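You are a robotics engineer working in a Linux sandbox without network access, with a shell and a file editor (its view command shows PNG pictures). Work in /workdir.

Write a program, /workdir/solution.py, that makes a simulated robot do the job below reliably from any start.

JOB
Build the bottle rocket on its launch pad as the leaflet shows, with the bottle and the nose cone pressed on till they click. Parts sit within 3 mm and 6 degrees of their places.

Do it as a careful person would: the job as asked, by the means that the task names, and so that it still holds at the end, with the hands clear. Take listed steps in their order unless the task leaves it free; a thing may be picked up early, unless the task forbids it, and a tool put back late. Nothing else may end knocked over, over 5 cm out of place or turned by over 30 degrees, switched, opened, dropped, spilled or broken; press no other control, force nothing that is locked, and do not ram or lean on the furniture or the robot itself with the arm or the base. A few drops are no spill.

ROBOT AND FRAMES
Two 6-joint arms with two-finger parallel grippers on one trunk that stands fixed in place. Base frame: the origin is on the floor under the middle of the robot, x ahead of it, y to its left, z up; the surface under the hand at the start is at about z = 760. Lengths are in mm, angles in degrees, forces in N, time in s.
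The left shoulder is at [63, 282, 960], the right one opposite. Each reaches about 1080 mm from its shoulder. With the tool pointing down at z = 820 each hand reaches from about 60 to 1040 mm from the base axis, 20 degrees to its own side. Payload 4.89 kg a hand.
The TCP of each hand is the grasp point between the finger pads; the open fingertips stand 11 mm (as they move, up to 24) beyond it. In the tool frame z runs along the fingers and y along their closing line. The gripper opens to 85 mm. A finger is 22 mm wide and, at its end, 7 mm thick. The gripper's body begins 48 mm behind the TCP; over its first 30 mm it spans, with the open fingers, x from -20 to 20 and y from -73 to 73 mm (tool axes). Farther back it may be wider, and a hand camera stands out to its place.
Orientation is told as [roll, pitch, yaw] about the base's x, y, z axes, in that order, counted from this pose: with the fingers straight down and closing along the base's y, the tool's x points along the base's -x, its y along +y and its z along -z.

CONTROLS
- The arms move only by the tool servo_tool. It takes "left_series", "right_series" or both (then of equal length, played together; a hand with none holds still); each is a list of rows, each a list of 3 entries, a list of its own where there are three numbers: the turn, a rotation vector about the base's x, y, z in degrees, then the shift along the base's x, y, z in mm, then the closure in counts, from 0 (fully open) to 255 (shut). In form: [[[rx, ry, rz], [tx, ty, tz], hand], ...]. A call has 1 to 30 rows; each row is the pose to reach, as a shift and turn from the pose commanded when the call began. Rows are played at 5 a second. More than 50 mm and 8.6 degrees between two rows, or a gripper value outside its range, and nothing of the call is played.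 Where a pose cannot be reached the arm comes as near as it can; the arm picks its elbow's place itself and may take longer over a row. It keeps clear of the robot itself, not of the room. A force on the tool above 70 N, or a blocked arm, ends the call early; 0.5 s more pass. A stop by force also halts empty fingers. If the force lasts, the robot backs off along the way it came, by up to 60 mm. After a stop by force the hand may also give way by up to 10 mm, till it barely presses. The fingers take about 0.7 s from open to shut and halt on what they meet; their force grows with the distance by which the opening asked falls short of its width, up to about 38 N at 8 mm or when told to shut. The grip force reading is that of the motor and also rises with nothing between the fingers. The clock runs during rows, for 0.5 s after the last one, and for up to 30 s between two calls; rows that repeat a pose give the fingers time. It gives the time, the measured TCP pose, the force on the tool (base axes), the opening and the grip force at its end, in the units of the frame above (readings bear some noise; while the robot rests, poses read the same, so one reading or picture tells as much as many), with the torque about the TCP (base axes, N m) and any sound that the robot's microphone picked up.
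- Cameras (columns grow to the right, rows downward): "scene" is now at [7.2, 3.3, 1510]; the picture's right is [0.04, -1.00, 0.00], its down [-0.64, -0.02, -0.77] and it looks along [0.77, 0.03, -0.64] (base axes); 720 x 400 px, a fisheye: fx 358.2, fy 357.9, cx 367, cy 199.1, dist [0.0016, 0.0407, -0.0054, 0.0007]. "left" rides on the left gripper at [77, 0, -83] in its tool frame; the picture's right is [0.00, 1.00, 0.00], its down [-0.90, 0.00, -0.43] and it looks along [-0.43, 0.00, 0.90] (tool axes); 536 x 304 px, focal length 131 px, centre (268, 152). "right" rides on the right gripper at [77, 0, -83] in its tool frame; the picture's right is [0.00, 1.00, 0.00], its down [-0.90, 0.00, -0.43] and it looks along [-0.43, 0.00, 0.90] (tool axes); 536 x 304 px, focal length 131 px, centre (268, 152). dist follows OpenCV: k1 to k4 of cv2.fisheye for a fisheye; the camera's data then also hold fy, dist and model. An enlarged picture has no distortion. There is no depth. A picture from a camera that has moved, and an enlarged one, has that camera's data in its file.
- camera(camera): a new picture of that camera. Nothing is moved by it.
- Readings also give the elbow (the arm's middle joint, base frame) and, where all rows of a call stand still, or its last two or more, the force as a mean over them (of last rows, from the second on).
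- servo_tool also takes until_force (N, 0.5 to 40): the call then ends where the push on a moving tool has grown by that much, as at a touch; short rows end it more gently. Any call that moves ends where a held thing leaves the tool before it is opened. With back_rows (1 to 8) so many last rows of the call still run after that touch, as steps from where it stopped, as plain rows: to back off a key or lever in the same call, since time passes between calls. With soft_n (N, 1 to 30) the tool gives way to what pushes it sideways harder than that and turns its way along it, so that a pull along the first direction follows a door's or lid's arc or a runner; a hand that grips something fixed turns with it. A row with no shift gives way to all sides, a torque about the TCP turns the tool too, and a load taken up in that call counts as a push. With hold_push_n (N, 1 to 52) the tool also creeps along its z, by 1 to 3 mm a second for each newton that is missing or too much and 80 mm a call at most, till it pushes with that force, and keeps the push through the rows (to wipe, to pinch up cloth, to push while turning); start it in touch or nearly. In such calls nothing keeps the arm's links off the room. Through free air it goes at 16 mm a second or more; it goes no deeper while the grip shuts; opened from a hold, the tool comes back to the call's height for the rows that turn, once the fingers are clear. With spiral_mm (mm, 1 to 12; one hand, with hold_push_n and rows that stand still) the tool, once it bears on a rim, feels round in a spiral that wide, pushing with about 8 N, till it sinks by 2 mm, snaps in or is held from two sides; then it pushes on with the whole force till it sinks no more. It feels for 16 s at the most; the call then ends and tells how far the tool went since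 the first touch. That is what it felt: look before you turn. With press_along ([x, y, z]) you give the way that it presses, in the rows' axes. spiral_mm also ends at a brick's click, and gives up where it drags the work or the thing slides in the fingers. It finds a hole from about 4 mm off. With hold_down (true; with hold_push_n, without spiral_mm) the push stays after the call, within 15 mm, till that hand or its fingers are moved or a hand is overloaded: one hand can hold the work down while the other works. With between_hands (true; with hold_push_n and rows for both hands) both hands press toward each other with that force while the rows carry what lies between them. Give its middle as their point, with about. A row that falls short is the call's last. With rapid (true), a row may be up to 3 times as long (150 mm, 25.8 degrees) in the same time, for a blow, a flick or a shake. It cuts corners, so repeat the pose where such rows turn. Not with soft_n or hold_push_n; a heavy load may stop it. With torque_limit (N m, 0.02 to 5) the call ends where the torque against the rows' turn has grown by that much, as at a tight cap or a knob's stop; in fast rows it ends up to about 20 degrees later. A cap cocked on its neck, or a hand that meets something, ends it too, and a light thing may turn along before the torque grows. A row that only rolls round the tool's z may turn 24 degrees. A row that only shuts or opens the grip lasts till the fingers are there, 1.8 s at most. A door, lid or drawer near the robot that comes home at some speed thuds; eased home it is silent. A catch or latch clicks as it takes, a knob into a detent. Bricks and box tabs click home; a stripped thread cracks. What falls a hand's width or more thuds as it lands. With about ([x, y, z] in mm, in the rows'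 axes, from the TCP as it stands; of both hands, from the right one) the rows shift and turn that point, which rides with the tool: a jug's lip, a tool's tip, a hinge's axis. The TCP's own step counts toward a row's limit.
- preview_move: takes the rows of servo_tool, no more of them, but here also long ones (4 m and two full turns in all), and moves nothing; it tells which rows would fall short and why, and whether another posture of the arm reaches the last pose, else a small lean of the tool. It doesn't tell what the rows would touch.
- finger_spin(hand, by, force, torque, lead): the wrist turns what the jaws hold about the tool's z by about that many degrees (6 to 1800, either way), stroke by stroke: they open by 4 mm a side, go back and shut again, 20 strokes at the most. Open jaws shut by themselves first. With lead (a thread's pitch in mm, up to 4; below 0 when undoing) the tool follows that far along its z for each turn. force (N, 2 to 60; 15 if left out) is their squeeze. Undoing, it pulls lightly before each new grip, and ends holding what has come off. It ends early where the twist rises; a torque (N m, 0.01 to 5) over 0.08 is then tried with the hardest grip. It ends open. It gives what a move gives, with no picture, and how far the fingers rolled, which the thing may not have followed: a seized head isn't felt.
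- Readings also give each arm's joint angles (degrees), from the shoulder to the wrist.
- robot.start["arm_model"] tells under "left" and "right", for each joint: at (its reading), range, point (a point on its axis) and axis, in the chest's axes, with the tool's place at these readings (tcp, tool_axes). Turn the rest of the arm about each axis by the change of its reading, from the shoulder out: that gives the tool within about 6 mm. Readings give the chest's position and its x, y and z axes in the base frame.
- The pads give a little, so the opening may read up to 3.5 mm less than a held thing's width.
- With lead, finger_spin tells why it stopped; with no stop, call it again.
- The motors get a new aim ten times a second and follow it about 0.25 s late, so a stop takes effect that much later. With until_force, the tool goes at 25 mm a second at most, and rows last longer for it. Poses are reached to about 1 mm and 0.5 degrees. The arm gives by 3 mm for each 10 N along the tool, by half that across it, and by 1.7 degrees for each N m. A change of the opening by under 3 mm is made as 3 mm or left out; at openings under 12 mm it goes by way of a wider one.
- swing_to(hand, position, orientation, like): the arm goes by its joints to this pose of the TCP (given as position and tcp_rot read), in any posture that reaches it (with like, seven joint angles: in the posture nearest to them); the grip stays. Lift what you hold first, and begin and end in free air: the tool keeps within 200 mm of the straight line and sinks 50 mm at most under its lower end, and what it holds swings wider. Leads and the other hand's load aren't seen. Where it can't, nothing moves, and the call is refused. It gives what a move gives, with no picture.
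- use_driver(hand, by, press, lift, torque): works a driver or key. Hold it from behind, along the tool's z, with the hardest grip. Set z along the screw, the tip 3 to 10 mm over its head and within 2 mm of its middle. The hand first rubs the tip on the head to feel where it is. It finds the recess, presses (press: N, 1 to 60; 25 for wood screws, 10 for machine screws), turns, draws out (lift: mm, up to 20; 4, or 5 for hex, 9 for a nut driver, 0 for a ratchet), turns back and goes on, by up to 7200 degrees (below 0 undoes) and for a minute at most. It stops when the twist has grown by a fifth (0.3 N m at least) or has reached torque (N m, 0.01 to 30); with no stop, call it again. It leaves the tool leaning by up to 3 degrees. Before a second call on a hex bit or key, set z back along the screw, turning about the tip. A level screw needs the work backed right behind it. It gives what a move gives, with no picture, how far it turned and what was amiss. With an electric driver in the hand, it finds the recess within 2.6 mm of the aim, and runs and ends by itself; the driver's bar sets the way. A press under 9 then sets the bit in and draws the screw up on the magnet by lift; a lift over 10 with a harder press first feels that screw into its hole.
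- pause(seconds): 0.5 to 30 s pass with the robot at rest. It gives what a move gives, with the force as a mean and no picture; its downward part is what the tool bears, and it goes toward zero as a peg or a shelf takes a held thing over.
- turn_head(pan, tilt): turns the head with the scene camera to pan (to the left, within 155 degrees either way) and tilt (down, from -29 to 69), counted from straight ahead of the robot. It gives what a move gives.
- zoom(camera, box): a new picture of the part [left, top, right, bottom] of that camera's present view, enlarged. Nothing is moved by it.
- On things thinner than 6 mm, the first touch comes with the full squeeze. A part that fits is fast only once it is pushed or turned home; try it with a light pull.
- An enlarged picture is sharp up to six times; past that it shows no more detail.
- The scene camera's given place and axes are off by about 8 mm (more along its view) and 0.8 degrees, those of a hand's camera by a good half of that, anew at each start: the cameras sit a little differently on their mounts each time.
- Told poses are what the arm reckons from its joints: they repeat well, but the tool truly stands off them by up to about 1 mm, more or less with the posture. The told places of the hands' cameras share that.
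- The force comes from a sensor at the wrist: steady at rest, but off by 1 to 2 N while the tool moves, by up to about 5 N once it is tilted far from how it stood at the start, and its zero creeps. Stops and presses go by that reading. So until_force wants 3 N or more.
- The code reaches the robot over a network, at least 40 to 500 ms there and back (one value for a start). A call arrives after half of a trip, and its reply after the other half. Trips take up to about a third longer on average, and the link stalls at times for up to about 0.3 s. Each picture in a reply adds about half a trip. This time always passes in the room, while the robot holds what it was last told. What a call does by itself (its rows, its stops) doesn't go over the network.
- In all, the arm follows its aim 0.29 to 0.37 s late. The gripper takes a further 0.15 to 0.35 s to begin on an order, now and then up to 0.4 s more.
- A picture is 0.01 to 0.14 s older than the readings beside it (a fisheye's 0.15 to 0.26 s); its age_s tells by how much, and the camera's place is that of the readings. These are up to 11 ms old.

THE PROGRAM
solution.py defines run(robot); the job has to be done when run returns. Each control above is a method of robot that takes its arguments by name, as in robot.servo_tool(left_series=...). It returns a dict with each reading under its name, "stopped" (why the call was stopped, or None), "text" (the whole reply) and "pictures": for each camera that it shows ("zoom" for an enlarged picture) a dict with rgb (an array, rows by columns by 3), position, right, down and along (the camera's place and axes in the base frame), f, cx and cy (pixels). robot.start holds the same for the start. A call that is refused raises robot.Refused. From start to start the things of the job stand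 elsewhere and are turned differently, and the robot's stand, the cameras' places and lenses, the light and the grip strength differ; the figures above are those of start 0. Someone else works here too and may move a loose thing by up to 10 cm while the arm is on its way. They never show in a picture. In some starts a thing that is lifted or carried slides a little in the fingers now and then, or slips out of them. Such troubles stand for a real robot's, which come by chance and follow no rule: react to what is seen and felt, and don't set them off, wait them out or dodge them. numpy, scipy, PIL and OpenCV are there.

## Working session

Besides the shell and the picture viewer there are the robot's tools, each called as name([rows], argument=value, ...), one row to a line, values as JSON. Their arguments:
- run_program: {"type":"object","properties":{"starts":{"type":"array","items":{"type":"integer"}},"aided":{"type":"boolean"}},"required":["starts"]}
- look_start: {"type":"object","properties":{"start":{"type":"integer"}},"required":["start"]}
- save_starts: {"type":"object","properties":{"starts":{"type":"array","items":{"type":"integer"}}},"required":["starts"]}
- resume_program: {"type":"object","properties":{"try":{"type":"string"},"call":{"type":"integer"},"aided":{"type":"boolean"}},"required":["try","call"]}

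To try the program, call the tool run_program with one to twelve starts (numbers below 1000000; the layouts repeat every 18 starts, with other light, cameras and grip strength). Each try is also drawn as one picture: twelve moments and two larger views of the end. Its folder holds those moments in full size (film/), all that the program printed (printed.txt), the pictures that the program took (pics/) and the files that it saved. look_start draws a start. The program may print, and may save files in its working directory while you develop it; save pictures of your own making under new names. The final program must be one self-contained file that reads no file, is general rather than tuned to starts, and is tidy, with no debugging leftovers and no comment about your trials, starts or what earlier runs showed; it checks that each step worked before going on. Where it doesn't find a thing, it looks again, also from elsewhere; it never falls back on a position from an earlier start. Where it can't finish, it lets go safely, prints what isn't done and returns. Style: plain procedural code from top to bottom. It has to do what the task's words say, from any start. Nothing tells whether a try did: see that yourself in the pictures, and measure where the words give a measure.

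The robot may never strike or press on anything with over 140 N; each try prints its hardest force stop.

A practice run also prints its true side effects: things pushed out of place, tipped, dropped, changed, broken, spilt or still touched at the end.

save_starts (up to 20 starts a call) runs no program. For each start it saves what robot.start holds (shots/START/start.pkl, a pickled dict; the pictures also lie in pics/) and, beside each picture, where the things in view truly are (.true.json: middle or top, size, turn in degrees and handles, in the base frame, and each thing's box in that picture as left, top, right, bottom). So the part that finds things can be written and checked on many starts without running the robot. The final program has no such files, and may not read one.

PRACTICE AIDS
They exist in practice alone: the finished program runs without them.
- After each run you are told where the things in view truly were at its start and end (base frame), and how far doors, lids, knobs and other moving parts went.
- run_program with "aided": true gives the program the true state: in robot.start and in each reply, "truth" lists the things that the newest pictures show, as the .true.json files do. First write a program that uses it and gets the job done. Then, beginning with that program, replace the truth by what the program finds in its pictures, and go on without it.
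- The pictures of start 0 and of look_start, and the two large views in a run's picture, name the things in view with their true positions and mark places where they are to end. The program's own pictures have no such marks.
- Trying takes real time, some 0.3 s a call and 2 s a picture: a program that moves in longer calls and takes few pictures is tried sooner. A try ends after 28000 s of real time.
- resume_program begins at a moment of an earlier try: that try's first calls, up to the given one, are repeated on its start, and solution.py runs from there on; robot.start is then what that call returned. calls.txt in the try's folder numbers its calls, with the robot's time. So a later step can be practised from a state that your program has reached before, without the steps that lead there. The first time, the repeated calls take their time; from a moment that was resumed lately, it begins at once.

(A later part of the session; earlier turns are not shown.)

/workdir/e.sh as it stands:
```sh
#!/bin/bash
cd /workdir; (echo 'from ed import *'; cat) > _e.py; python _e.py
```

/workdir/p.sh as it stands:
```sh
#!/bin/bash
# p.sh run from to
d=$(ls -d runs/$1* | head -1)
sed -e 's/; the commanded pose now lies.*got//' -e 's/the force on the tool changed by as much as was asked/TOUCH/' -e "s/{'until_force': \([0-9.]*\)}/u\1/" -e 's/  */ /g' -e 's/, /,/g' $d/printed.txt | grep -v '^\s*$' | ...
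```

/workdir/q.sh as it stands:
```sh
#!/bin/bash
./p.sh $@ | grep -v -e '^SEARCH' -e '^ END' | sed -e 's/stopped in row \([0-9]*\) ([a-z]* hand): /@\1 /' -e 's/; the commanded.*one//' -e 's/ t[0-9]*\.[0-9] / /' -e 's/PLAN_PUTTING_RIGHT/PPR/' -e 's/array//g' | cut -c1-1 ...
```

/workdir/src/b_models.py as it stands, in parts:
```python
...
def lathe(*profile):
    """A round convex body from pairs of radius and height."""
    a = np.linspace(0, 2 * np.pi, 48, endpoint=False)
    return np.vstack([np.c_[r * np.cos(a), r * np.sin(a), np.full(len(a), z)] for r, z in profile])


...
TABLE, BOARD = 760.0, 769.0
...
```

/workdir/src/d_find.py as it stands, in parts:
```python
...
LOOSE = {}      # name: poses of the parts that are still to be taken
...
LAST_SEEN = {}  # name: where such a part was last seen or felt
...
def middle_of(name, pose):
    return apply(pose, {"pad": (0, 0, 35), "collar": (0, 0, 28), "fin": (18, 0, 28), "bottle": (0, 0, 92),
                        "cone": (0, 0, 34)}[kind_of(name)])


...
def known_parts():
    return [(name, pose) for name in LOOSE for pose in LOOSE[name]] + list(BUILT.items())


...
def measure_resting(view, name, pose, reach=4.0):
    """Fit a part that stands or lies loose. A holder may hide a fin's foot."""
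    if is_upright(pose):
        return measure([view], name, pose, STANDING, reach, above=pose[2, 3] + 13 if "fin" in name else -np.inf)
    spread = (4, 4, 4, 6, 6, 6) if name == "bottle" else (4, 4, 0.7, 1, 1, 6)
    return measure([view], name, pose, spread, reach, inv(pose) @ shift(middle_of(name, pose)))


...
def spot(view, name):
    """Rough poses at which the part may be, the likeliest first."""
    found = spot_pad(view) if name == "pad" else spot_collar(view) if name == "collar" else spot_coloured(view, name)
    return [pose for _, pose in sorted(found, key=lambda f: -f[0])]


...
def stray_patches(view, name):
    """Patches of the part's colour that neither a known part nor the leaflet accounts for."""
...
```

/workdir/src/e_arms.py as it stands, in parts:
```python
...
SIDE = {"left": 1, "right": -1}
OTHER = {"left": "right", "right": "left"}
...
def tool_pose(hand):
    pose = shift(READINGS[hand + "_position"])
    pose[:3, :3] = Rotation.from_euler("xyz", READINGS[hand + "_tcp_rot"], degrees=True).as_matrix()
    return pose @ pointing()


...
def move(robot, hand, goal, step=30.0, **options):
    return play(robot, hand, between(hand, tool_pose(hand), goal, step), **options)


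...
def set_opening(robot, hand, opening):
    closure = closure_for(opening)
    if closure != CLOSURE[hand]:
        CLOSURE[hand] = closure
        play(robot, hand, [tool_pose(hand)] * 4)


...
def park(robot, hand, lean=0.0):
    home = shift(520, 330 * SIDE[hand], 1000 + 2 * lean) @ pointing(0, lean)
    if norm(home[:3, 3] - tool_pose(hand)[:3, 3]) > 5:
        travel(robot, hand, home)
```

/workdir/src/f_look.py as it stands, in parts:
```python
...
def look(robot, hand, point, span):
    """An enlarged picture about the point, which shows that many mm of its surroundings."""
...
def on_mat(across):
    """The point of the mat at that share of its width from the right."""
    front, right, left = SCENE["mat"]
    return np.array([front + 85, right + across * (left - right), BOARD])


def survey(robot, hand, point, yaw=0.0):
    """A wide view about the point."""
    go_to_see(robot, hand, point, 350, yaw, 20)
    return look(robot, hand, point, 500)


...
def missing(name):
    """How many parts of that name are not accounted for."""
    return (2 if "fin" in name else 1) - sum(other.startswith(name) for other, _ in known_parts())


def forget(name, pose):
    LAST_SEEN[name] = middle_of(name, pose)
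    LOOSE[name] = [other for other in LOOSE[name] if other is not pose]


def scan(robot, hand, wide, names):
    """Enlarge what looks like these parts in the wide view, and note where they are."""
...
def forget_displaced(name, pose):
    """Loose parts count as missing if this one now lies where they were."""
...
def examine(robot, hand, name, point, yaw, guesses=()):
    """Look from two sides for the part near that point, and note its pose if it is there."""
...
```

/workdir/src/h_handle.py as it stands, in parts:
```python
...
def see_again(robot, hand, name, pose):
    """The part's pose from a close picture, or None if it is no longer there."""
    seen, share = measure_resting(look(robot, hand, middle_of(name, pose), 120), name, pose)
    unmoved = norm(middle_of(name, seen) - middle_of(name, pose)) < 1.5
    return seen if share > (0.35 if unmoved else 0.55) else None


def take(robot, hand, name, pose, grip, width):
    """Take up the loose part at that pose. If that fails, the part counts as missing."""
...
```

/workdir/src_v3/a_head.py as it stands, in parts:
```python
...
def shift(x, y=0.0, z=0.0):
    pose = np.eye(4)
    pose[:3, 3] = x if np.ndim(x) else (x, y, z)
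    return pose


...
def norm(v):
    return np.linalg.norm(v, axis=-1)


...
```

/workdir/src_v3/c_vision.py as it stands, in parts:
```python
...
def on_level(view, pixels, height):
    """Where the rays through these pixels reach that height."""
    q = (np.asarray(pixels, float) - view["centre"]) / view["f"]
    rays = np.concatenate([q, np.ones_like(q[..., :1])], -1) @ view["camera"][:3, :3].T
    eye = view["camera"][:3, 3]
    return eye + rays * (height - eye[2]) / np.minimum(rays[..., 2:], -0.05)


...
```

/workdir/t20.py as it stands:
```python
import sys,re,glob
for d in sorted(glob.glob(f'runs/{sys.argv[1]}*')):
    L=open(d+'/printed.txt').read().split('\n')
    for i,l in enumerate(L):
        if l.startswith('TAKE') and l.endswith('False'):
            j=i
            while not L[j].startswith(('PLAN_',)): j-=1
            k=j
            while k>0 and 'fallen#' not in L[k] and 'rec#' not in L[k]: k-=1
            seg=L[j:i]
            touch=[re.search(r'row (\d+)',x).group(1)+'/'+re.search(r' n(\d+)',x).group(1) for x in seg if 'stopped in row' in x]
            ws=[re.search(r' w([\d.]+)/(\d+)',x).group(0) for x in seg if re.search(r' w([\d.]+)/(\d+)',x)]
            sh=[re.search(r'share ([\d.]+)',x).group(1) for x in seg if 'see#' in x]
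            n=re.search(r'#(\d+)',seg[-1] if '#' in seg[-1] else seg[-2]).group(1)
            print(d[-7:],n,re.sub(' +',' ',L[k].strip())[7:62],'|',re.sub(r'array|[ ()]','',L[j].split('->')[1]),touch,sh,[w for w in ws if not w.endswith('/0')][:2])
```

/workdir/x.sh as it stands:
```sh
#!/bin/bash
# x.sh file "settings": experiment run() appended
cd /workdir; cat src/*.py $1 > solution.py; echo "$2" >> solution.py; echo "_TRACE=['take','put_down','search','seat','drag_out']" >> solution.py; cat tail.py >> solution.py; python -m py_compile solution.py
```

View /workdir/o.png

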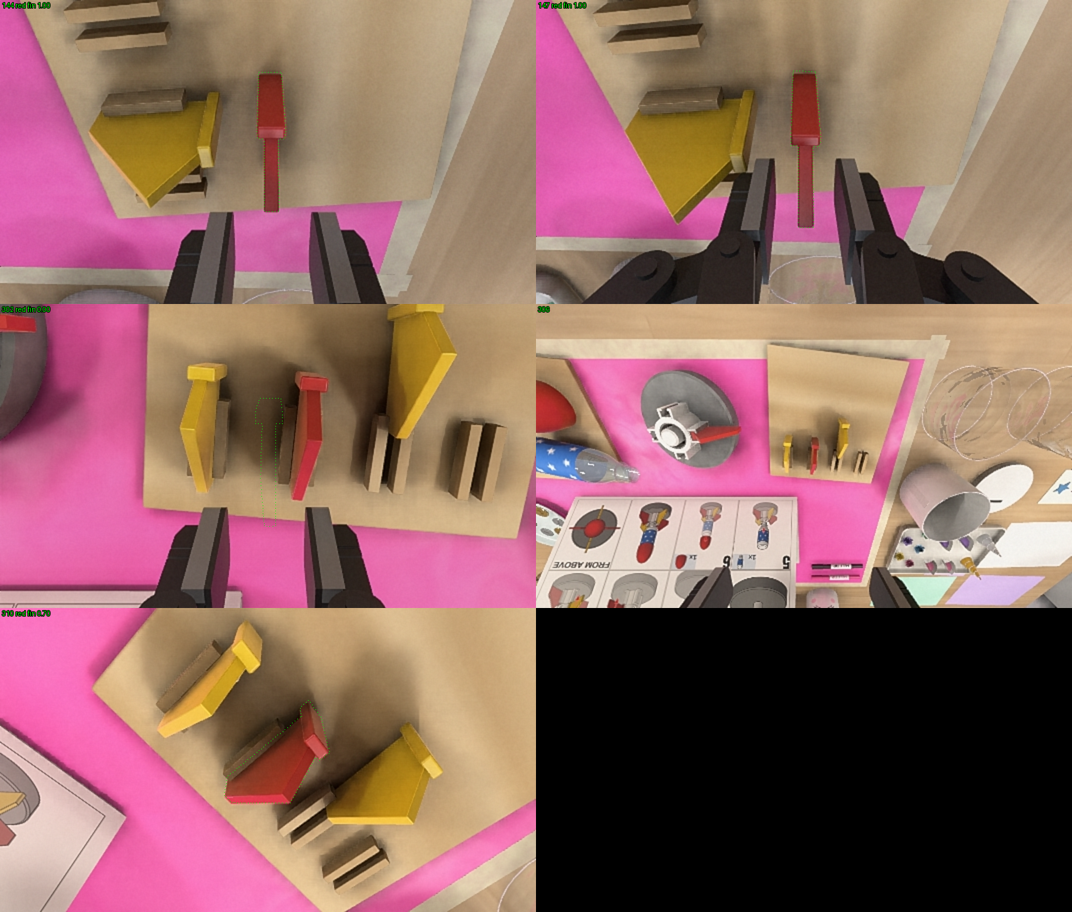

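```bash
cd /workdir && ./e.sh <<'EOF'
cut('h', 'def see_again', 'def take(', '')
cut('f', 'def forget_displaced', 'def examine(', '''def see_again(robot, hand, name, pose):
    """The part's pose from a close picture, or None if it is no longer there."""
    seen, share = measure_resting(look(robot, hand, middle_of(name, pose), 120), name, pose)
    unmoved = norm(middle_of(name, seen) - middle_of(name, pose)) < 1.5
    return seen if share > (0.35 if unmoved else 0.55) else None


def check_loose_parts(robot, hand, point):
    """What went wrong near the point may have moved other parts too; these then count as missing."""
    for name, pose in known_parts():
        if name in LOOSE and norm(middle_of(name, pose) - point) < 220 and see_again(robot, hand, name, pose) is None:
            forget(name, pose)


''')
rep('f', '''        forget_displaced(name, pose)
''', '')
cut('f', 'def search(', 'def find_pad', '''def examine_candidates(robot, hand, wide, name, yaw):
    """Examine what looks like such a part in the wide view, beginning where one was last seen."""
    points = [on_level(wide, patch.mean(0), TABLE + 20) for patch in stray_patches(wide, name)]
    points += [middle_of(name, pose) for pose in spot(wide, name)[:1] if name == "collar"]
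    for point in sorted(points, key=lambda p: norm(p - LAST_SEEN.get(name, p))):
        if missing(name):
            examine(robot, hand, name, point, yaw)


def search(robot, hand, wanted):
    """Look from one place after another till all parts of that name are found, and note others on the way."""
    side = SIDE[hand]
    own, far = on_mat(0.5 + 0.2 * side), on_mat(0.5 - 0.2 * side)
    lost_at = np.r_[LAST_SEEN.get(wanted, own)[:2], BOARD]
    places = ((hand, lost_at, 0), (hand, own, 30), (hand, on_mat(0.5) - 220 * X, 0), (OTHER[hand], far, 0),
              ("left", on_mat(1.1) - 220 * X, 0), ("right", on_mat(-0.1) - 220 * X, 0),
              (hand, on_mat(0.5), -30), (OTHER[hand], lost_at, 30))
    for k, (seeker, middle, yaw) in enumerate(places):
        if not missing(wanted):
            break
        park(robot, OTHER[seeker])
        set_opening(robot, seeker, 85)
        wide = survey(robot, seeker, middle, yaw * side)
        if k == 0:
            check_loose_parts(robot, seeker, middle)
        if missing("bottle"):
            scan(robot, seeker, wide, ["bottle"])
        for name in filter(missing, ("cone", "red fin", "yellow fin", "collar")):
            examine_candidates(robot, seeker, wide, name, yaw * side / 2)


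''')
rep('b', '''                    + [(*p, 17) for p in lathe((47, 14))[::3]]),''', '''                    + [(*p, 17) for p in lathe((47, 14))[::3]] + [(*p, 7) for p in lathe((56, 23))]),''')
rep('g', 'failures < 3', 'failures < 2', '25 * failures', '40 * failures')
rep('h', 'move(robot, hand, shift(way) @ tool_pose(hand), 3, hold_push_n=4)', 'move(robot, hand, shift(way) @ tool_pose(hand), 2, hold_push_n=6)')
EOF
./x.sh x2.py "DROPS={'bottle':1,'cone':1}; SKIP=[]; UPTO=-3; SEED=3"; grep -n "^def " src/f_look.py
```

```text
6:def view_of(hand, picture):
14:def look(robot, hand, point, span):
26:def calibrate(robot, hand):
37:def go_to_see(robot, hand, point, distance, yaw=0.0, tilt=20.0):
53:def on_mat(across):
59:def survey(robot, hand, point, yaw=0.0):
65:def is_known(name, pose):
70:def missing(name):
75:def forget(name, pose):
80:def scan(robot, hand, wide, names):
97:def see_again(robot, hand, name, pose):
104:def check_loose_parts(robot, hand, point):
111:def examine(robot, hand, name, point, yaw, guesses=()):
135:def examine_candidates(robot, hand, wide, name, yaw):
144:def search(robot, hand, wanted):
166:def find_pad(robot, hand):
178:def overview(robot, hand, lean):
184:def get_bearings(robot):
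```

run_program(starts=[1,4,6,7,8,12], aided=true)

```text
start 1: the program ran to its end; ended at 492 s after 252 calls; force stops 0; side effects: none; picture: runs/033_start1/film.png
truly, at the start (base frame, mm): launch pad middle [853.0, 47.0, 802.0], turned -85.0 degrees; fin collar middle [818.0, 245.0, 791.0], turned -88.0 degrees; rocket fin middle [901.0, 308.0, 800.0], turned 2.0 degrees; rocket fin middle [902.0, 268.0, 800.0], turned 2.0 degrees; rocket fin middle [904.0, 228.0, 800.0], turned 2.0 degrees; rocket fin middle [905.0, 189.0, 800.0], turned 2.0 degrees; rocket bottle middle [859.0, -209.0, 794.0], turned 50.0 degrees; nose cone middle [828.0, -117.0, 805.0], turned -90.0 degrees; glue gun switch middle [865.0, -366.0, 846.0], turned to -12.0 degrees (shut -12.0, open 12.0); rocket second parts board middle [860.0, -155.0, 772.0], turned -90.0 degrees; short bottle sleeve middle [825.0, 455.0, 804.0], turned -90.0 degrees; hot glue stick middle [865.0, -436.0, 865.0], turned 0.0 degrees; hot glue gun middle [865.0, -396.0, 815.0], turned 90.0 degrees; glue gun trigger middle [865.0, -405.0, 804.0], slid to -0.0 (shut 0.0, open 10.0); rocket first parts board middle [861.0, 247.0, 770.0], turned -88.0 degrees; tall bottle sleeve middle [825.0, 585.0, 817.0], turned -90.0 degrees
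truly, at the end (base frame, mm): launch pad middle [853.0, 47.0, 802.0], turned -85.0 degrees; fin collar middle [853.0, 47.0, 812.0], turned -90.0 degrees; rocket fin middle [853.0, 95.0, 824.0], turned 90.0 degrees; rocket fin middle [805.0, 47.0, 824.0], turned -180.0 degrees; rocket fin middle [853.0, -1.0, 824.0], turned -90.0 degrees; rocket fin middle [901.0, 47.0, 824.0], turned 0.0 degrees; rocket bottle middle [853.0, 47.0, 892.0], turned -132.0 degrees; nose cone middle [853.0, 47.0, 979.0], turned -59.0 degrees; glue gun switch middle [865.0, -366.0, 846.0], turned to -12.0 degrees (shut -12.0, open 12.0); short bottle sleeve middle [825.0, 455.0, 804.0], turned -90.0 degrees; hot glue stick middle [865.0, -436.0, 865.0], turned 0.0 degrees; hot glue gun middle [865.0, -396.0, 815.0], turned 90.0 degrees; glue gun trigger middle [865.0, -405.0, 804.0], slid to -0.0 (shut 0.0, open 10.0); rocket first parts board middle [861.0, 247.0, 770.0], turned -88.0 degrees; tall bottle sleeve middle [825.0, 585.0, 817.0], turned -90.0 degrees; rocket second parts board middle [860.0, -155.0, 772.0], turned -90.0 degrees
truly, parts that move: glue gun switch turns from -12 (shut) to 12 (open) degrees: -12 at the start, -12 to -12 on the way, -12 at the end; glue gun trigger slides from 0 (shut) to 10 (open) mm: -0 at the start, -0 to -0 on the way, -0 at the end
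                                                                                                                                                                                                                                                                                                                                                                                                                                                                                                                                                                                                                                                                                                                                                                                                                                                                                                                                                                                                                                                                                                                                                                                                                                                                                                                                                                                                                                                                                                                                                                                                                                                                                                                                                                                                                                                                                                                                                                                                                                                                                                                                                                                                                                                                                                                                                                                                                                                                                                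     END ['cone'] 252 yel21#126 <bot z989#188> snap#199 DROP#214 take!#215 <con z1034#237> snap#247

start 4: the program ran to its end; ended at 468 s after 273 calls; force stops 0; side effects: none; picture: runs/033_start4/film.png
truly, at the start (base frame, mm): launch pad middle [790.0, 39.0, 802.0], turned -78.0 degrees; fin collar middle [765.0, 229.0, 791.0], turned -83.0 degrees; rocket fin middle [842.0, 299.0, 800.0], turned 7.0 degrees; rocket fin middle [847.0, 260.0, 800.0], turned 7.0 degrees; rocket fin middle [851.0, 220.0, 800.0], turned 7.0 degrees; rocket fin middle [856.0, 180.0, 800.0], turned 7.0 degrees; rocket bottle middle [853.0, -205.0, 842.0], turned -86.0 degrees; nose cone middle [781.0, -130.0, 805.0], turned -86.0 degrees; short bottle sleeve middle [775.0, 455.0, 804.0], turned -90.0 degrees; rocket first parts board middle [808.0, 235.0, 770.0], turned -83.0 degrees; rocket second parts board middle [816.0, -165.0, 772.0], turned -86.0 degrees; glue gun switch middle [815.0, -366.0, 846.0], turned to -12.0 degrees (shut -12.0, open 12.0); tall bottle sleeve middle [775.0, 585.0, 817.0], turned -90.0 degrees
truly, at the end (base frame, mm): launch pad middle [790.0, 39.0, 802.0], turned -78.0 degrees; fin collar middle [790.0, 40.0, 812.0], turned -92.0 degrees; rocket fin middle [792.0, 87.0, 824.0], turned 88.0 degrees; rocket fin middle [743.0, 42.0, 824.0], turned 178.0 degrees; rocket fin middle [788.0, -8.0, 824.0], turned -92.0 degrees; rocket fin middle [838.0, 38.0, 824.0], turned -2.0 degrees; rocket bottle middle [790.0, 40.0, 892.0], turned 89.0 degrees; nose cone middle [790.0, 40.0, 979.0], turned -70.0 degrees; glue gun switch middle [815.0, -366.0, 846.0], turned to -12.0 degrees (shut -12.0, open 12.0); hot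 glue stick middle [815.0, -436.0, 865.0], turned 0.0 degrees; short bottle sleeve middle [775.0, 455.0, 804.0], turned -90.0 degrees; hot glue gun middle [815.0, -396.0, 815.0], turned 90.0 degrees; glue gun trigger middle [815.0, -405.0, 804.0], slid to -0.0 (shut 0.0, open 10.0); rocket first parts board middle [808.0, 234.0, 770.0], turned -83.0 degrees; tall bottle sleeve middle [775.0, 585.0, 817.0], turned -90.0 degrees; rocket second parts board middle [816.0, -165.0, 772.0], turned -86.0 degrees
truly, parts that move: glue gun switch turns from -12 (shut) to 12 (open) degrees: -12 at the start, -12 to -12 on the way, -12 at the end; glue gun trigger slides from 0 (shut) to 10 (open) mm: -0 at the start, -0 to -0 on the way, -0 at the end
                                                                                                                                                                                                                                                                                                                                                                                                                                                                                                                                                                                                                                                                                                                                                                                                                                                                                                                                                                                                                                                                                                                                                                                                                                                                                                                                                                                                                                                                                                                                                                                                                                                                                                          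                                                                                                                                                                                                                                                                                                                                                                                                                                                                                                                                                                                                                                                                                                                                                                                                              END ['cone'] 273 <bot z992#182> seat!#189 snap#241 <con z1034#258> snap#268

start 6: the program ran to its end; ended at 822 s after 467 calls; force stops 0; side effects: none; picture: runs/033_start6/film.png
truly, at the start (base frame, mm): launch pad middle [867.0, 30.0, 802.0], turned -84.0 degrees; fin collar middle [811.0, 176.0, 791.0], turned 139.0 degrees; rocket fin middle [891.0, 301.0, 800.0], turned 1.0 degrees; rocket fin middle [892.0, 262.0, 800.0], turned 1.0 degrees; rocket fin middle [893.0, 222.0, 800.0], turned 1.0 degrees; rocket fin middle [894.0, 182.0, 800.0], turned 1.0 degrees; rocket bottle middle [830.0, -212.0, 794.0], turned 81.0 degrees; nose cone middle [828.0, -117.0, 805.0], turned -90.0 degrees; glue gun switch middle [865.0, -366.0, 846.0], turned to -12.0 degrees (shut -12.0, open 12.0); hot glue stick middle [865.0, -436.0, 865.0], turned 0.0 degrees; hot glue gun middle [865.0, -396.0, 815.0], turned 90.0 degrees; rocket second parts board middle [860.0,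 -155.0, 772.0], turned -90.0 degrees; hot glue stick middle [977.0, -395.0, 813.0], turned 61.0 degrees; short bottle sleeve middle [825.0, 455.0, 804.0], turned -90.0 degrees; rocket first parts board middle [851.0, 240.0, 770.0], turned -89.0 degrees; hot glue stick middle [995.0, -426.0, 813.0], turned 180.0 degrees
truly, at the end (base frame, mm): launch pad middle [867.0, 30.0, 802.0], turned -84.0 degrees; fin collar middle [867.0, 31.0, 812.0], turned -90.0 degrees; rocket fin middle [867.0, 78.0, 824.0], turned 90.0 degrees; rocket fin middle [819.0, 31.0, 824.0], turned 180.0 degrees; rocket fin middle [867.0, -17.0, 824.0], turned -90.0 degrees; rocket fin middle [915.0, 30.0, 824.0], turned 0.0 degrees; rocket bottle middle [867.0, 31.0, 892.0], turned -87.0 degrees; nose cone middle [867.0, 31.0, 979.0], turned -89.0 degrees; glue gun switch middle [865.0, -366.0, 846.0], turned to -12.0 degrees (shut -12.0, open 12.0); short bottle sleeve middle [825.0, 455.0, 804.0], turned -90.0 degrees; hot glue stick middle [865.0, -436.0, 865.0], turned 0.0 degrees; hot glue gun middle [865.0, -396.0, 815.0], turned 90.0 degrees; rocket first parts board middle [851.0, 240.0, 770.0], turned -89.0 degrees; tall bottle sleeve middle [825.0, 585.0, 817.0], turned -90.0 degrees; rocket second parts board middle [860.0, -155.0, 772.0], turned -90.0 degrees
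truly, parts that move: glue gun switch turns from -12 (shut) to 12 (open) degrees: -12 at the start, -12 to -12 on the way, -12 at the end; glue gun trigger slides from 0 (shut) to 10 (open) mm: -0 at the start, -0 to -0 on the way, -0 at the end
                                                                                                                                                                                                                                                                                                                                                                                                                                                                                                                                                                                                                                                                                                                                                                                                                                                                                                                                                                                                                                                                                                                                                                                                                                                                                                                                                                                                                                                                                                                                                                                                                                                                                                                                                                                                                                                                                                                                                                                                                                                                                                                                                                                                                                        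                                                                                                                                                                                  END ['cone'] 467 take!#21 take!#40 take!#59 take!#78 take!#98 take!#117 take!#136 take!#155 take!#175 red4#285 <bot z993#377> seat!#384 snap#435 <con z1034#452> snap#462

start 7: the program ran to its end; ended at 539 s after 270 calls; force stops 0; side effects: none; picture: runs/033_start7/film.png
truly, at the start (base frame, mm): launch pad middle [841.0, 86.0, 802.0], turned -91.0 degrees; fin collar middle [770.0, 368.0, 791.0], turned -174.0 degrees; rocket fin middle [853.0, 357.0, 800.0], turned -1.0 degrees; rocket fin middle [853.0, 317.0, 800.0], turned -1.0 degrees; rocket fin middle [852.0, 277.0, 800.0], turned -1.0 degrees; rocket fin middle [852.0, 237.0, 800.0], turned -1.0 degrees; rocket bottle middle [749.0, -160.0, 794.0], turned -143.0 degrees; nose cone middle [775.0, -73.0, 805.0], turned -90.0 degrees; short bottle sleeve middle [775.0, 505.0, 804.0], turned -90.0 degrees; tall bottle sleeve middle [775.0, 635.0, 817.0], turned -90.0 degrees; rocket first parts board middle [811.0, 298.0, 770.0], turned -91.0 degrees; rocket second parts board middle [807.0, -110.0, 772.0], turned -90.0 degrees; plain bank tube middle [905.0, 510.0, 810.0], turned -90.0 degrees; glue gun switch middle [815.0, -316.0, 846.0], turned to -12.0 degrees (shut -12.0, open 12.0); hot glue stick middle [815.0, -386.0, 865.0], turned 0.0 degrees; hot glue gun middle [815.0, -346.0, 815.0], turned 90.0 degrees
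truly, at the end (base frame, mm): launch pad middle [841.0, 86.0, 802.0], turned -91.0 degrees; fin collar middle [841.0, 86.0, 812.0], turned -180.0 degrees; rocket fin middle [841.0, 134.0, 824.0], turned 90.0 degrees; rocket fin middle [794.0, 86.0, 824.0], turned -180.0 degrees; rocket fin middle [842.0, 39.0, 824.0], turned -90.0 degrees; rocket fin middle [889.0, 87.0, 824.0], turned 0.0 degrees; rocket bottle middle [841.0, 86.0, 892.0], turned -39.0 degrees; nose cone middle [841.0, 86.0, 979.0], turned -73.0 degrees; hot glue stick middle [815.0, -386.0, 865.0], turned 0.0 degrees; glue gun switch middle [815.0, -316.0, 846.0], turned to -12.0 degrees (shut -12.0, open 12.0); hot glue gun middle [815.0, -346.0, 815.0], turned 90.0 degrees; short bottle sleeve middle [775.0, 505.0, 804.0], turned -90.0 degrees; rocket first parts board middle [811.0, 298.0, 770.0], turned -91.0 degrees; rocket second parts board middle [807.0, -110.0, 772.0], turned -90.0 degrees; tall bottle sleeve middle [775.0, 635.0, 817.0], turned -90.0 degrees; hot glue stick middle [927.0, -345.0, 813.0], turned 61.0 degrees
truly, parts that move: glue gun switch turns from -12 (shut) to 12 (open) degrees: -12 at the start, -12 to -12 on the way, -12 at the end; hot plate switch turns from -12 (shut) to 12 (open) degrees: -12 at the start, -12 to -12 on the way, -12 at the end; glue gun trigger slides from 0 (shut) to 10 (open) mm: -0 at the start, -0 to -0 on the way, -0 at the end
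                                                                                                                                                                                                                                                                                                                                                                                                                                                                                                                                                                                                                                                                                                                                                                                                                                                                                                                                                                                                                                                                                                                                                                                                                                                                                                                                                                                                                                                                                                                                                                                                                                                                                                                                                                                                                                                                                                                                                                                                                                                                                                                                                                                                                                                                                                                                                                                                                                                                                                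                        END ['cone'] 270 <bot z978#178> seat!#185 snap#238 <con z1033#255> snap#265

start 8: the program ran to its end; ended at 390 s after 222 calls; force stops 0; side effects: none; picture: runs/033_start8/film.png
truly, at the start (base frame, mm): launch pad middle [679.0, -49.0, 802.0], turned -90.0 degrees; fin collar middle [828.0, 198.0, 782.0], turned 2.0 degrees; rocket fin middle [709.0, 222.0, 800.0], turned 6.0 degrees; rocket fin middle [714.0, 182.0, 800.0], turned 6.0 degrees; rocket fin middle [718.0, 143.0, 800.0], turned 6.0 degrees; rocket fin middle [722.0, 103.0, 800.0], turned 6.0 degrees; rocket bottle middle [707.0, -317.0, 794.0], turned 49.0 degrees; nose cone middle [678.0, -217.0, 805.0], turned -89.0 degrees; glue gun switch middle [715.0, -466.0, 846.0], turned to -12.0 degrees (shut -12.0, open 12.0); rocket second parts board middle [711.0, -254.0, 772.0], turned -89.0 degrees; hot glue stick middle [715.0, -536.0, 865.0], turned 0.0 degrees; hot glue gun middle [715.0, -496.0, 815.0], turned 90.0 degrees; short bottle sleeve middle [675.0, 355.0, 804.0], turned -90.0 degrees; hot glue stick middle [827.0, -495.0, 813.0], turned 61.0 degrees; rocket first parts board middle [674.0, 158.0, 770.0], turned -84.0 degrees; coin middle [858.0, -395.0, 765.0], turned 110.0 degrees
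truly, at the end (base frame, mm): launch pad middle [679.0, -49.0, 802.0], turned -90.0 degrees; fin collar middle [679.0, -49.0, 812.0], turned 0.0 degrees; rocket fin middle [679.0, -1.0, 824.0], turned 90.0 degrees; rocket fin middle [631.0, -49.0, 824.0], turned -180.0 degrees; rocket fin middle [679.0, -97.0, 824.0], turned -90.0 degrees; rocket fin middle [727.0, -49.0, 824.0], turned 0.0 degrees; rocket bottle middle [679.0, -49.0, 892.0], turned -131.0 degrees; nose cone middle [679.0, -49.0, 979.0], turned -81.0 degrees; short bottle sleeve middle [675.0, 355.0, 804.0], turned -90.0 degrees; glue gun switch middle [715.0, -466.0, 846.0], turned to -12.0 degrees (shut -12.0, open 12.0); tall bottle sleeve middle [675.0, 485.0, 817.0], turned -90.0 degrees; rocket second parts board middle [711.0, -254.0, 772.0], turned -89.0 degrees; hot glue stick middle [715.0, -536.0, 865.0], turned 0.0 degrees; hot glue gun middle [715.0, -496.0, 815.0], turned 90.0 degrees; glue gun trigger middle [715.0, -505.0, 804.0], slid to -0.0 (shut 0.0, open 10.0); rocket first parts board middle [674.0, 158.0, 770.0], turned -84.0 degrees
truly, parts that move: glue gun switch turns from -12 (shut) to 12 (open) degrees: -12 at the start, -12 to -12 on the way, -12 at the end; glue gun trigger slides from 0 (shut) to 10 (open) mm: -0 at the start, -0 to -0 on the way, -0 at the end
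                                                                                                                                                                                                                                                                                                                                                                                                                                                                                                                                                                                                                                                                                                                                                                                                                                                                                                                                                                                                                                                                                                                                                                                                                                                                                                                                                                                                                                                                                                                                                                                                                                                                                                                                                                                                                                                                                                                                                                                                                                                                                                                                                                                                                                                                                                                                                                                                                                                                                                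        END ['cone'] 222 red15#62 red4#91 yel4#151 <bot z979#179> snap#190 <con z1036#207> snap#217

start 12: the program ran to its end; ended at 564 s after 270 calls; force stops 0; side effects: none; picture: runs/033_start12/film.png
truly, at the start (base frame, mm): launch pad middle [849.0, -51.0, 802.0], turned -74.0 degrees; fin collar middle [818.0, 140.0, 791.0], turned -87.0 degrees; rocket fin middle [899.0, 205.0, 800.0], turned 3.0 degrees; rocket fin middle [901.0, 165.0, 800.0], turned 3.0 degrees; rocket fin middle [904.0, 125.0, 800.0], turned 3.0 degrees; rocket fin middle [906.0, 85.0, 800.0], turned 3.0 degrees; rocket bottle middle [920.0, -263.0, 795.0], turned 10.0 degrees; nose cone middle [830.0, -238.0, 805.0], turned -94.0 degrees; glue gun switch middle [865.0, -466.0, 846.0], turned to -12.0 degrees (shut -12.0, open 12.0); hot glue stick middle [865.0, -536.0, 865.0], turned 0.0 degrees; hot glue gun middle [865.0, -496.0, 815.0], turned 90.0 degrees; short bottle sleeve middle [825.0, 355.0, 804.0], turned -90.0 degrees; glue gun trigger middle [865.0, -505.0, 804.0], slid to -0.0 (shut 0.0, open 10.0); rocket second parts board middle [860.0, -278.0, 772.0], turned -94.0 degrees; rocket first parts board middle [861.0, 142.0, 770.0], turned -87.0 degrees; tall bottle sleeve middle [825.0, 485.0, 817.0], turned -90.0 degrees
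truly, at the end (base frame, mm): launch pad middle [849.0, -51.0, 802.0], turned -75.0 degrees; fin collar middle [849.0, -51.0, 812.0], turned -90.0 degrees; rocket fin middle [848.0, -3.0, 824.0], turned 90.0 degrees; rocket fin middle [801.0, -51.0, 824.0], turned -180.0 degrees; rocket fin middle [849.0, -99.0, 824.0], turned -90.0 degrees; rocket fin middle [897.0, -51.0, 824.0], turned 0.0 degrees; rocket bottle middle [849.0, -51.0, 892.0], turned 173.0 degrees; nose cone middle [849.0, -51.0, 979.0], turned -171.0 degrees; short bottle sleeve middle [825.0, 355.0, 804.0], turned -90.0 degrees; tall bottle sleeve middle [825.0, 485.0, 817.0], turned -90.0 degrees; glue gun switch middle [865.0, -466.0, 846.0], turned to -12.0 degrees (shut -12.0, open 12.0); rocket second parts board middle [860.0, -278.0, 772.0], turned -94.0 degrees; hot glue stick middle [865.0, -536.0, 865.0], turned 0.0 degrees; hot glue gun middle [865.0, -496.0, 815.0], turned 90.0 degrees; glue gun trigger middle [865.0, -505.0, 804.0], slid to -0.0 (shut 0.0, open 10.0)
truly, parts that move: glue gun switch turns from -12 (shut) to 12 (open) degrees: -12 at the start, -12 to -12 on the way, -12 at the end; glue gun trigger slides from 0 (shut) to 10 (open) mm: -0 at the start, -0 to -0 on the way, -0 at the end
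                                                                                                                                                                                                                                                                                                                                                                                                                                                                                                                                                                                                                                                                                                                                                                                                                                                                                                                                                                                                                                                                                                                                                                                                                                                                                                                                                                                                                                                                                                                                                                                                                                                                                                                                                                                                                                                                                                                                                                                                                                                                                                                                                                                                                                                                                                                                                                                                                                                                                             END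 ['cone'] 270 spiral#42 red3#98 <bot z994#185> snap#196 thud#212 <con z1034#213> seat!#219 snap#265
```

```bash
cd /workdir; ls; ./q.sh 033_start6 14 60; python t20.py 033_start6
```

```text
__pycache__
_e.py
ba.py
body.py
dev.py
e.sh
ed.py
joint.pkl
lg.py
lib0.py
meas.py
mk.sh
mont.py
o.png
o1.png
o2.png
p.sh
pics
q.sh
runs
shots
show_truth.py
solution.py
solution_v3_12of12.py
src
src_v1
src_v2
src_v3
start0
t1.py
t10.py
t11.py
t12.py
t13.py
t14.py
t15.py
t16.py
t17.py
t18.py
t19.py
t2.py
t20.py
t3.py
t4.py
t5.py
t6.py
t7.py
t8.py
t9.py
tail.py
v.py
x.sh
x1.py
x2.py
xb.pkl
 rec#14 bottle [ 900.7 -227.3 798.3 -11.8 92. ] err[-1.2 0. 1.7 0. ] tilt92
 rec#15 cone [ 827.1 -117.7 769.1 -0. 0. ] err[-0.9 -0.7 0.1 0. ] tilt0
 #16 r n14 p[519.7,-329.8,1000.1] r[0.0,-0.4,0.1] F[0.6,-0.2,0.1] w85.0/0 
PLAN_STEP left collar -> (([ 0.,0.,36.]),12)
 #17 l n5 p[840.2,207.8,1037.6] r[0.0,-14.9,0.2] F[-0.3,-0.2,-0.1] w77.3/0 
 #18 l n7 p[801.0,185.9,875.0] r[0.2,-11.9,-41.5] F[0.1,-0.2,0.2] w77.3/0 
 #19 l n5 u6 p[806.4,180.0,839.8] r[-0.3,-12.1,-40.8] F[0.1,-0.5,0.3] w77.3/0 
 see#20 collar [806.4 174.6 769.1 -40.2 0. ] moved[-5.6 -1.1 -0. ] share 0.06 err[-24.6 -24.4 0.6 1.8] tilt0
 #21 l n8 p[797.1,188.9,898.8] r[-0.3,-12.1,-40.8] F[0.1,-0.4,-0.2] w77.3/0 
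TAKE left collar 58.7 -> False
 #22 l n5 p[797.1,188.9,898.7] r[-0.3,-12.1,-40.8] F[0.3,-0.5,-0.1] w85.0/0 
 #23 l n7 p[788.4,175.8,1037.8] r[0.1,-14.8,-0.3] F[-0.2,-0.2,0.0] w85.0/0 
 see#25 red fin [871.9 220.3 769. 1.5 0. ] moved[ 0.4 -0. 0. ] share 0.98 err[ 3. -1. 0. 0.5] tilt0
 see#26 red fin [870.1 300.3 769. 2. 0. ] moved[0.6 0.2 0. ] share 0.93 err[3.2 0.2 0. 1. ] tilt0
 see#27 yellow fin [872.3 180.1 769. 1.6 0. ] moved[ 0.1 -0.1 0. ] share 0.86 err[ 2.4 -1.2 0. 0.6] tilt0
 see#28 yellow fin [873.2 261.1 769. 1.7 0. ] moved[3. 0.7 0. ] share 0.71 err[ 5.3 -0.2 0. 0.7] tilt0
 #29 l n8 p[847.2,184.1,934.4] r[0.1,-17.3,-45.0] F[0.5,-0.7,0.6] w85.0/0 
 #31 l n14 p[846.5,211.8,935.0] r[-0.3,-16.8,45.3] F[-0.7,-0.4,-0.1] w85.0/0 
 rest [0.96,1.06]
 fallen#30 collar [831.9 197.9 769.1 -41.9 0. ] ny-0.00 share 0.58 err[ 0.9 -1.1 0.6 0.1] tilt0
PLAN_STEP left collar -> (([ 0.,0.,36.]),12)
 #33 l n5 p[846.6,211.9,935.0] r[-0.3,-16.8,45.3] F[-1.0,-0.5,-0.1] w77.3/0 
 #34 l n14 p[821.2,208.1,874.5] r[0.2,-12.1,-42.0] F[0.7,-0.5,0.3] w77.3/0 
 #35 l n5 u6 p[825.9,202.9,839.5] r[0.2,-12.1,-42.0] F[0.4,-0.3,0.5] w77.3/0 
 see#36 collar [831.8 198. 769.3 -41.9 0. ] moved[-0.1 0.1 0.2] share 0.90 err[ 0.8 -1. 0.8 0.1] tilt0
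 #37 l n2 p[826.5,203.0,839.0] r[-0.3,-11.9,-41.8] F[0.5,-0.4,0.3] w77.3/0 
 #38 l n8 u5 p[829.8,200.0,821.5] r[0.0,-12.1,-41.8] F[0.4,-0.2,0.9] w77.7/0 @6 TOUCH 
 see#39 collar [831.9 198.1 769.5 -41.8 0. ] moved[0.1 0.1 0.2] share 0.86 err[ 0.9 -0.9 1. 0.2] tilt0
 #40 l n8 p[819.9,208.6,879.5] r[-0.1,-12.1,-41.8] F[0.4,-0.4,-0.2] w77.3/0 
TAKE left collar 58.7 -> False
 #41 l n5 p[819.9,208.6,879.5] r[-0.1,-12.1,-41.8] F[0.5,-0.3,-0.1] w85.0/0 
 #42 l n7 p[808.4,197.7,1038.1] r[0.1,-14.9,0.1] F[-0.4,0.1,-0.1] w85.0/0 
 see#44 red fin [872.5 220.1 769. 1.5 0. ] moved[ 1. -0.2 0. ] share 0.98 err[ 2.6 -0.2 0. -0.5] tilt0
 see#45 red fin [869.6 300.3 769. 2. 0. ] moved[0.1 0.2 0. ] share 0.96 err[2.7 0.1 0. 1. ] tilt0
 see#46 yellow fin [872.1 180.1 769. 1.3 0. ] moved[-0.1 -0.2 0. ] share 0.95 err[ 2.2 -1.3 0. 0.3] tilt0
 see#47 yellow fin [870.2 260.3 769. 1.5 0. ] moved[-0. -0. 0.] share 1.00 err[ 2.3 -0.1 0. 0.5] tilt0
 #48 l n8 p[845.9,184.8,934.3] r[0.0,-17.1,-45.2] F[0.4,-0.3,0.3] w85.0/0 
 #50 l n14 p[845.3,211.2,935.0] r[-0.1,-16.8,45.1] F[-0.2,-0.3,0.3] w85.0/0 
 rest [0.96,1.07]
 fallen#49 collar [832. 198. 769.1 -41.9 0. ] ny-0.00 share 0.62 err[ 1. -1. 0.6 0.1] tilt0
PLAN_STEP left collar -> (([ 0.,0.,36.]),12)
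 #52 l n5 p[845.3,211.2,934.9] r[-0.1,-16.8,45.0] F[-0.3,-0.2,0.2] w77.3/0 
 #53 l n15 p[843.7,188.7,874.7] r[0.0,-12.1,138.4] F[0.3,-0.3,0.3] w77.3/0 
 #54 l n5 u6 p[837.1,192.5,840.2] r[0.0,-12.1,138.3] F[0.4,0.0,0.6] w77.3/0 
 see#55 collar [830.4 199.3 769.2 -41.8 0. ] moved[-1.5 1.3 0.2] share 0.84 err[-0.6 0.3 0.7 0.2] tilt0
 #56 l n2 p[835.8,194.7,838.4] r[0.0,-12.0,137.8] F[0.5,0.0,0.3] w77.3/0 
 #57 l n8 u5 p[833.5,196.4,825.5] r[-0.1,-12.0,137.8] F[0.3,0.2,1.4] w77.7/0 @5 TOUCH 
 see#58 collar [830.8 199.1 769.3 -41.8 0. ] moved[ 0.3 -0.2 0.1] share 0.82 err[-0.2 0.1 0.8 0.2] tilt0
 #59 l n7 p[842.5,187.7,883.9] r[0.0,-12.0,138.3] F[0.3,0.0,0.2] w77.3/0 
TAKE left collar 58.7 -> False
 #60 l n5 p[842.5,187.8,883.9] r[0.0,-12.0,138.3] F[0.4,0.0,0.1] w85.0/0 
. END ['cone'] 467 take!#21 take!#40 take!#59 take!#78 take!#98 take!#117 take!#136 take!#155 take!#175 red4#285 <bot z993#377> seat!#384 snap#435 <con z1034#452> snap#46
_start6 21 cone [ 827.1 -117.7 769.1 -0. 0. ] err[-0.9 -0.7 0.1 0. | [0.,0.,36.],12 [] ['0.06'] []
_start6 40 30 collar [831.9 197.9 769.1 -41.9 0. ] ny-0.00 share 0 | [0.,0.,36.],12 ['6/8'] ['0.90', '0.86'] []
_start6 59 49 collar [832. 198. 769.1 -41.9 0. ] ny-0.00 share 0.6 | [0.,0.,36.],12 ['5/8'] ['0.84', '0.82'] []
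_start6 78 68 collar [832. 197.9 769.1 -41.8 0. ] ny-0.00 share 0. | [0.,0.,36.],12 ['6/8'] ['0.89', '0.84'] []
_start6 98 87 collar [832. 197.9 769.1 48.1 0. ] ny-0.00 share 0.6 | [0.,0.,36.],12 ['5/8'] ['0.83', '0.82'] []
_start6 117 107 collar [ 831.9 197.9 769.1 -131.8 0. ] ny0.00 share | [0.,0.,36.],12 ['6/8'] ['0.89', '0.84'] []
_start6 136 126 collar [832. 198.1 769.1 -41.9 0. ] ny-0.00 share 0 | [0.,0.,36.],12 ['5/8'] ['0.85', '0.79'] []
_start6 155 145 collar [832. 197.9 769.1 -41.9 0. ] ny0.00 share 0. | [0.,0.,36.],12 ['6/8'] ['0.89', '0.84'] []
_start6 175 164 collar [832. 197.8 769.1 -41.9 0. ] ny-0.00 share 0 | [0.,0.,36.],12 ['5/8'] ['0.83', '0.81'] []
```

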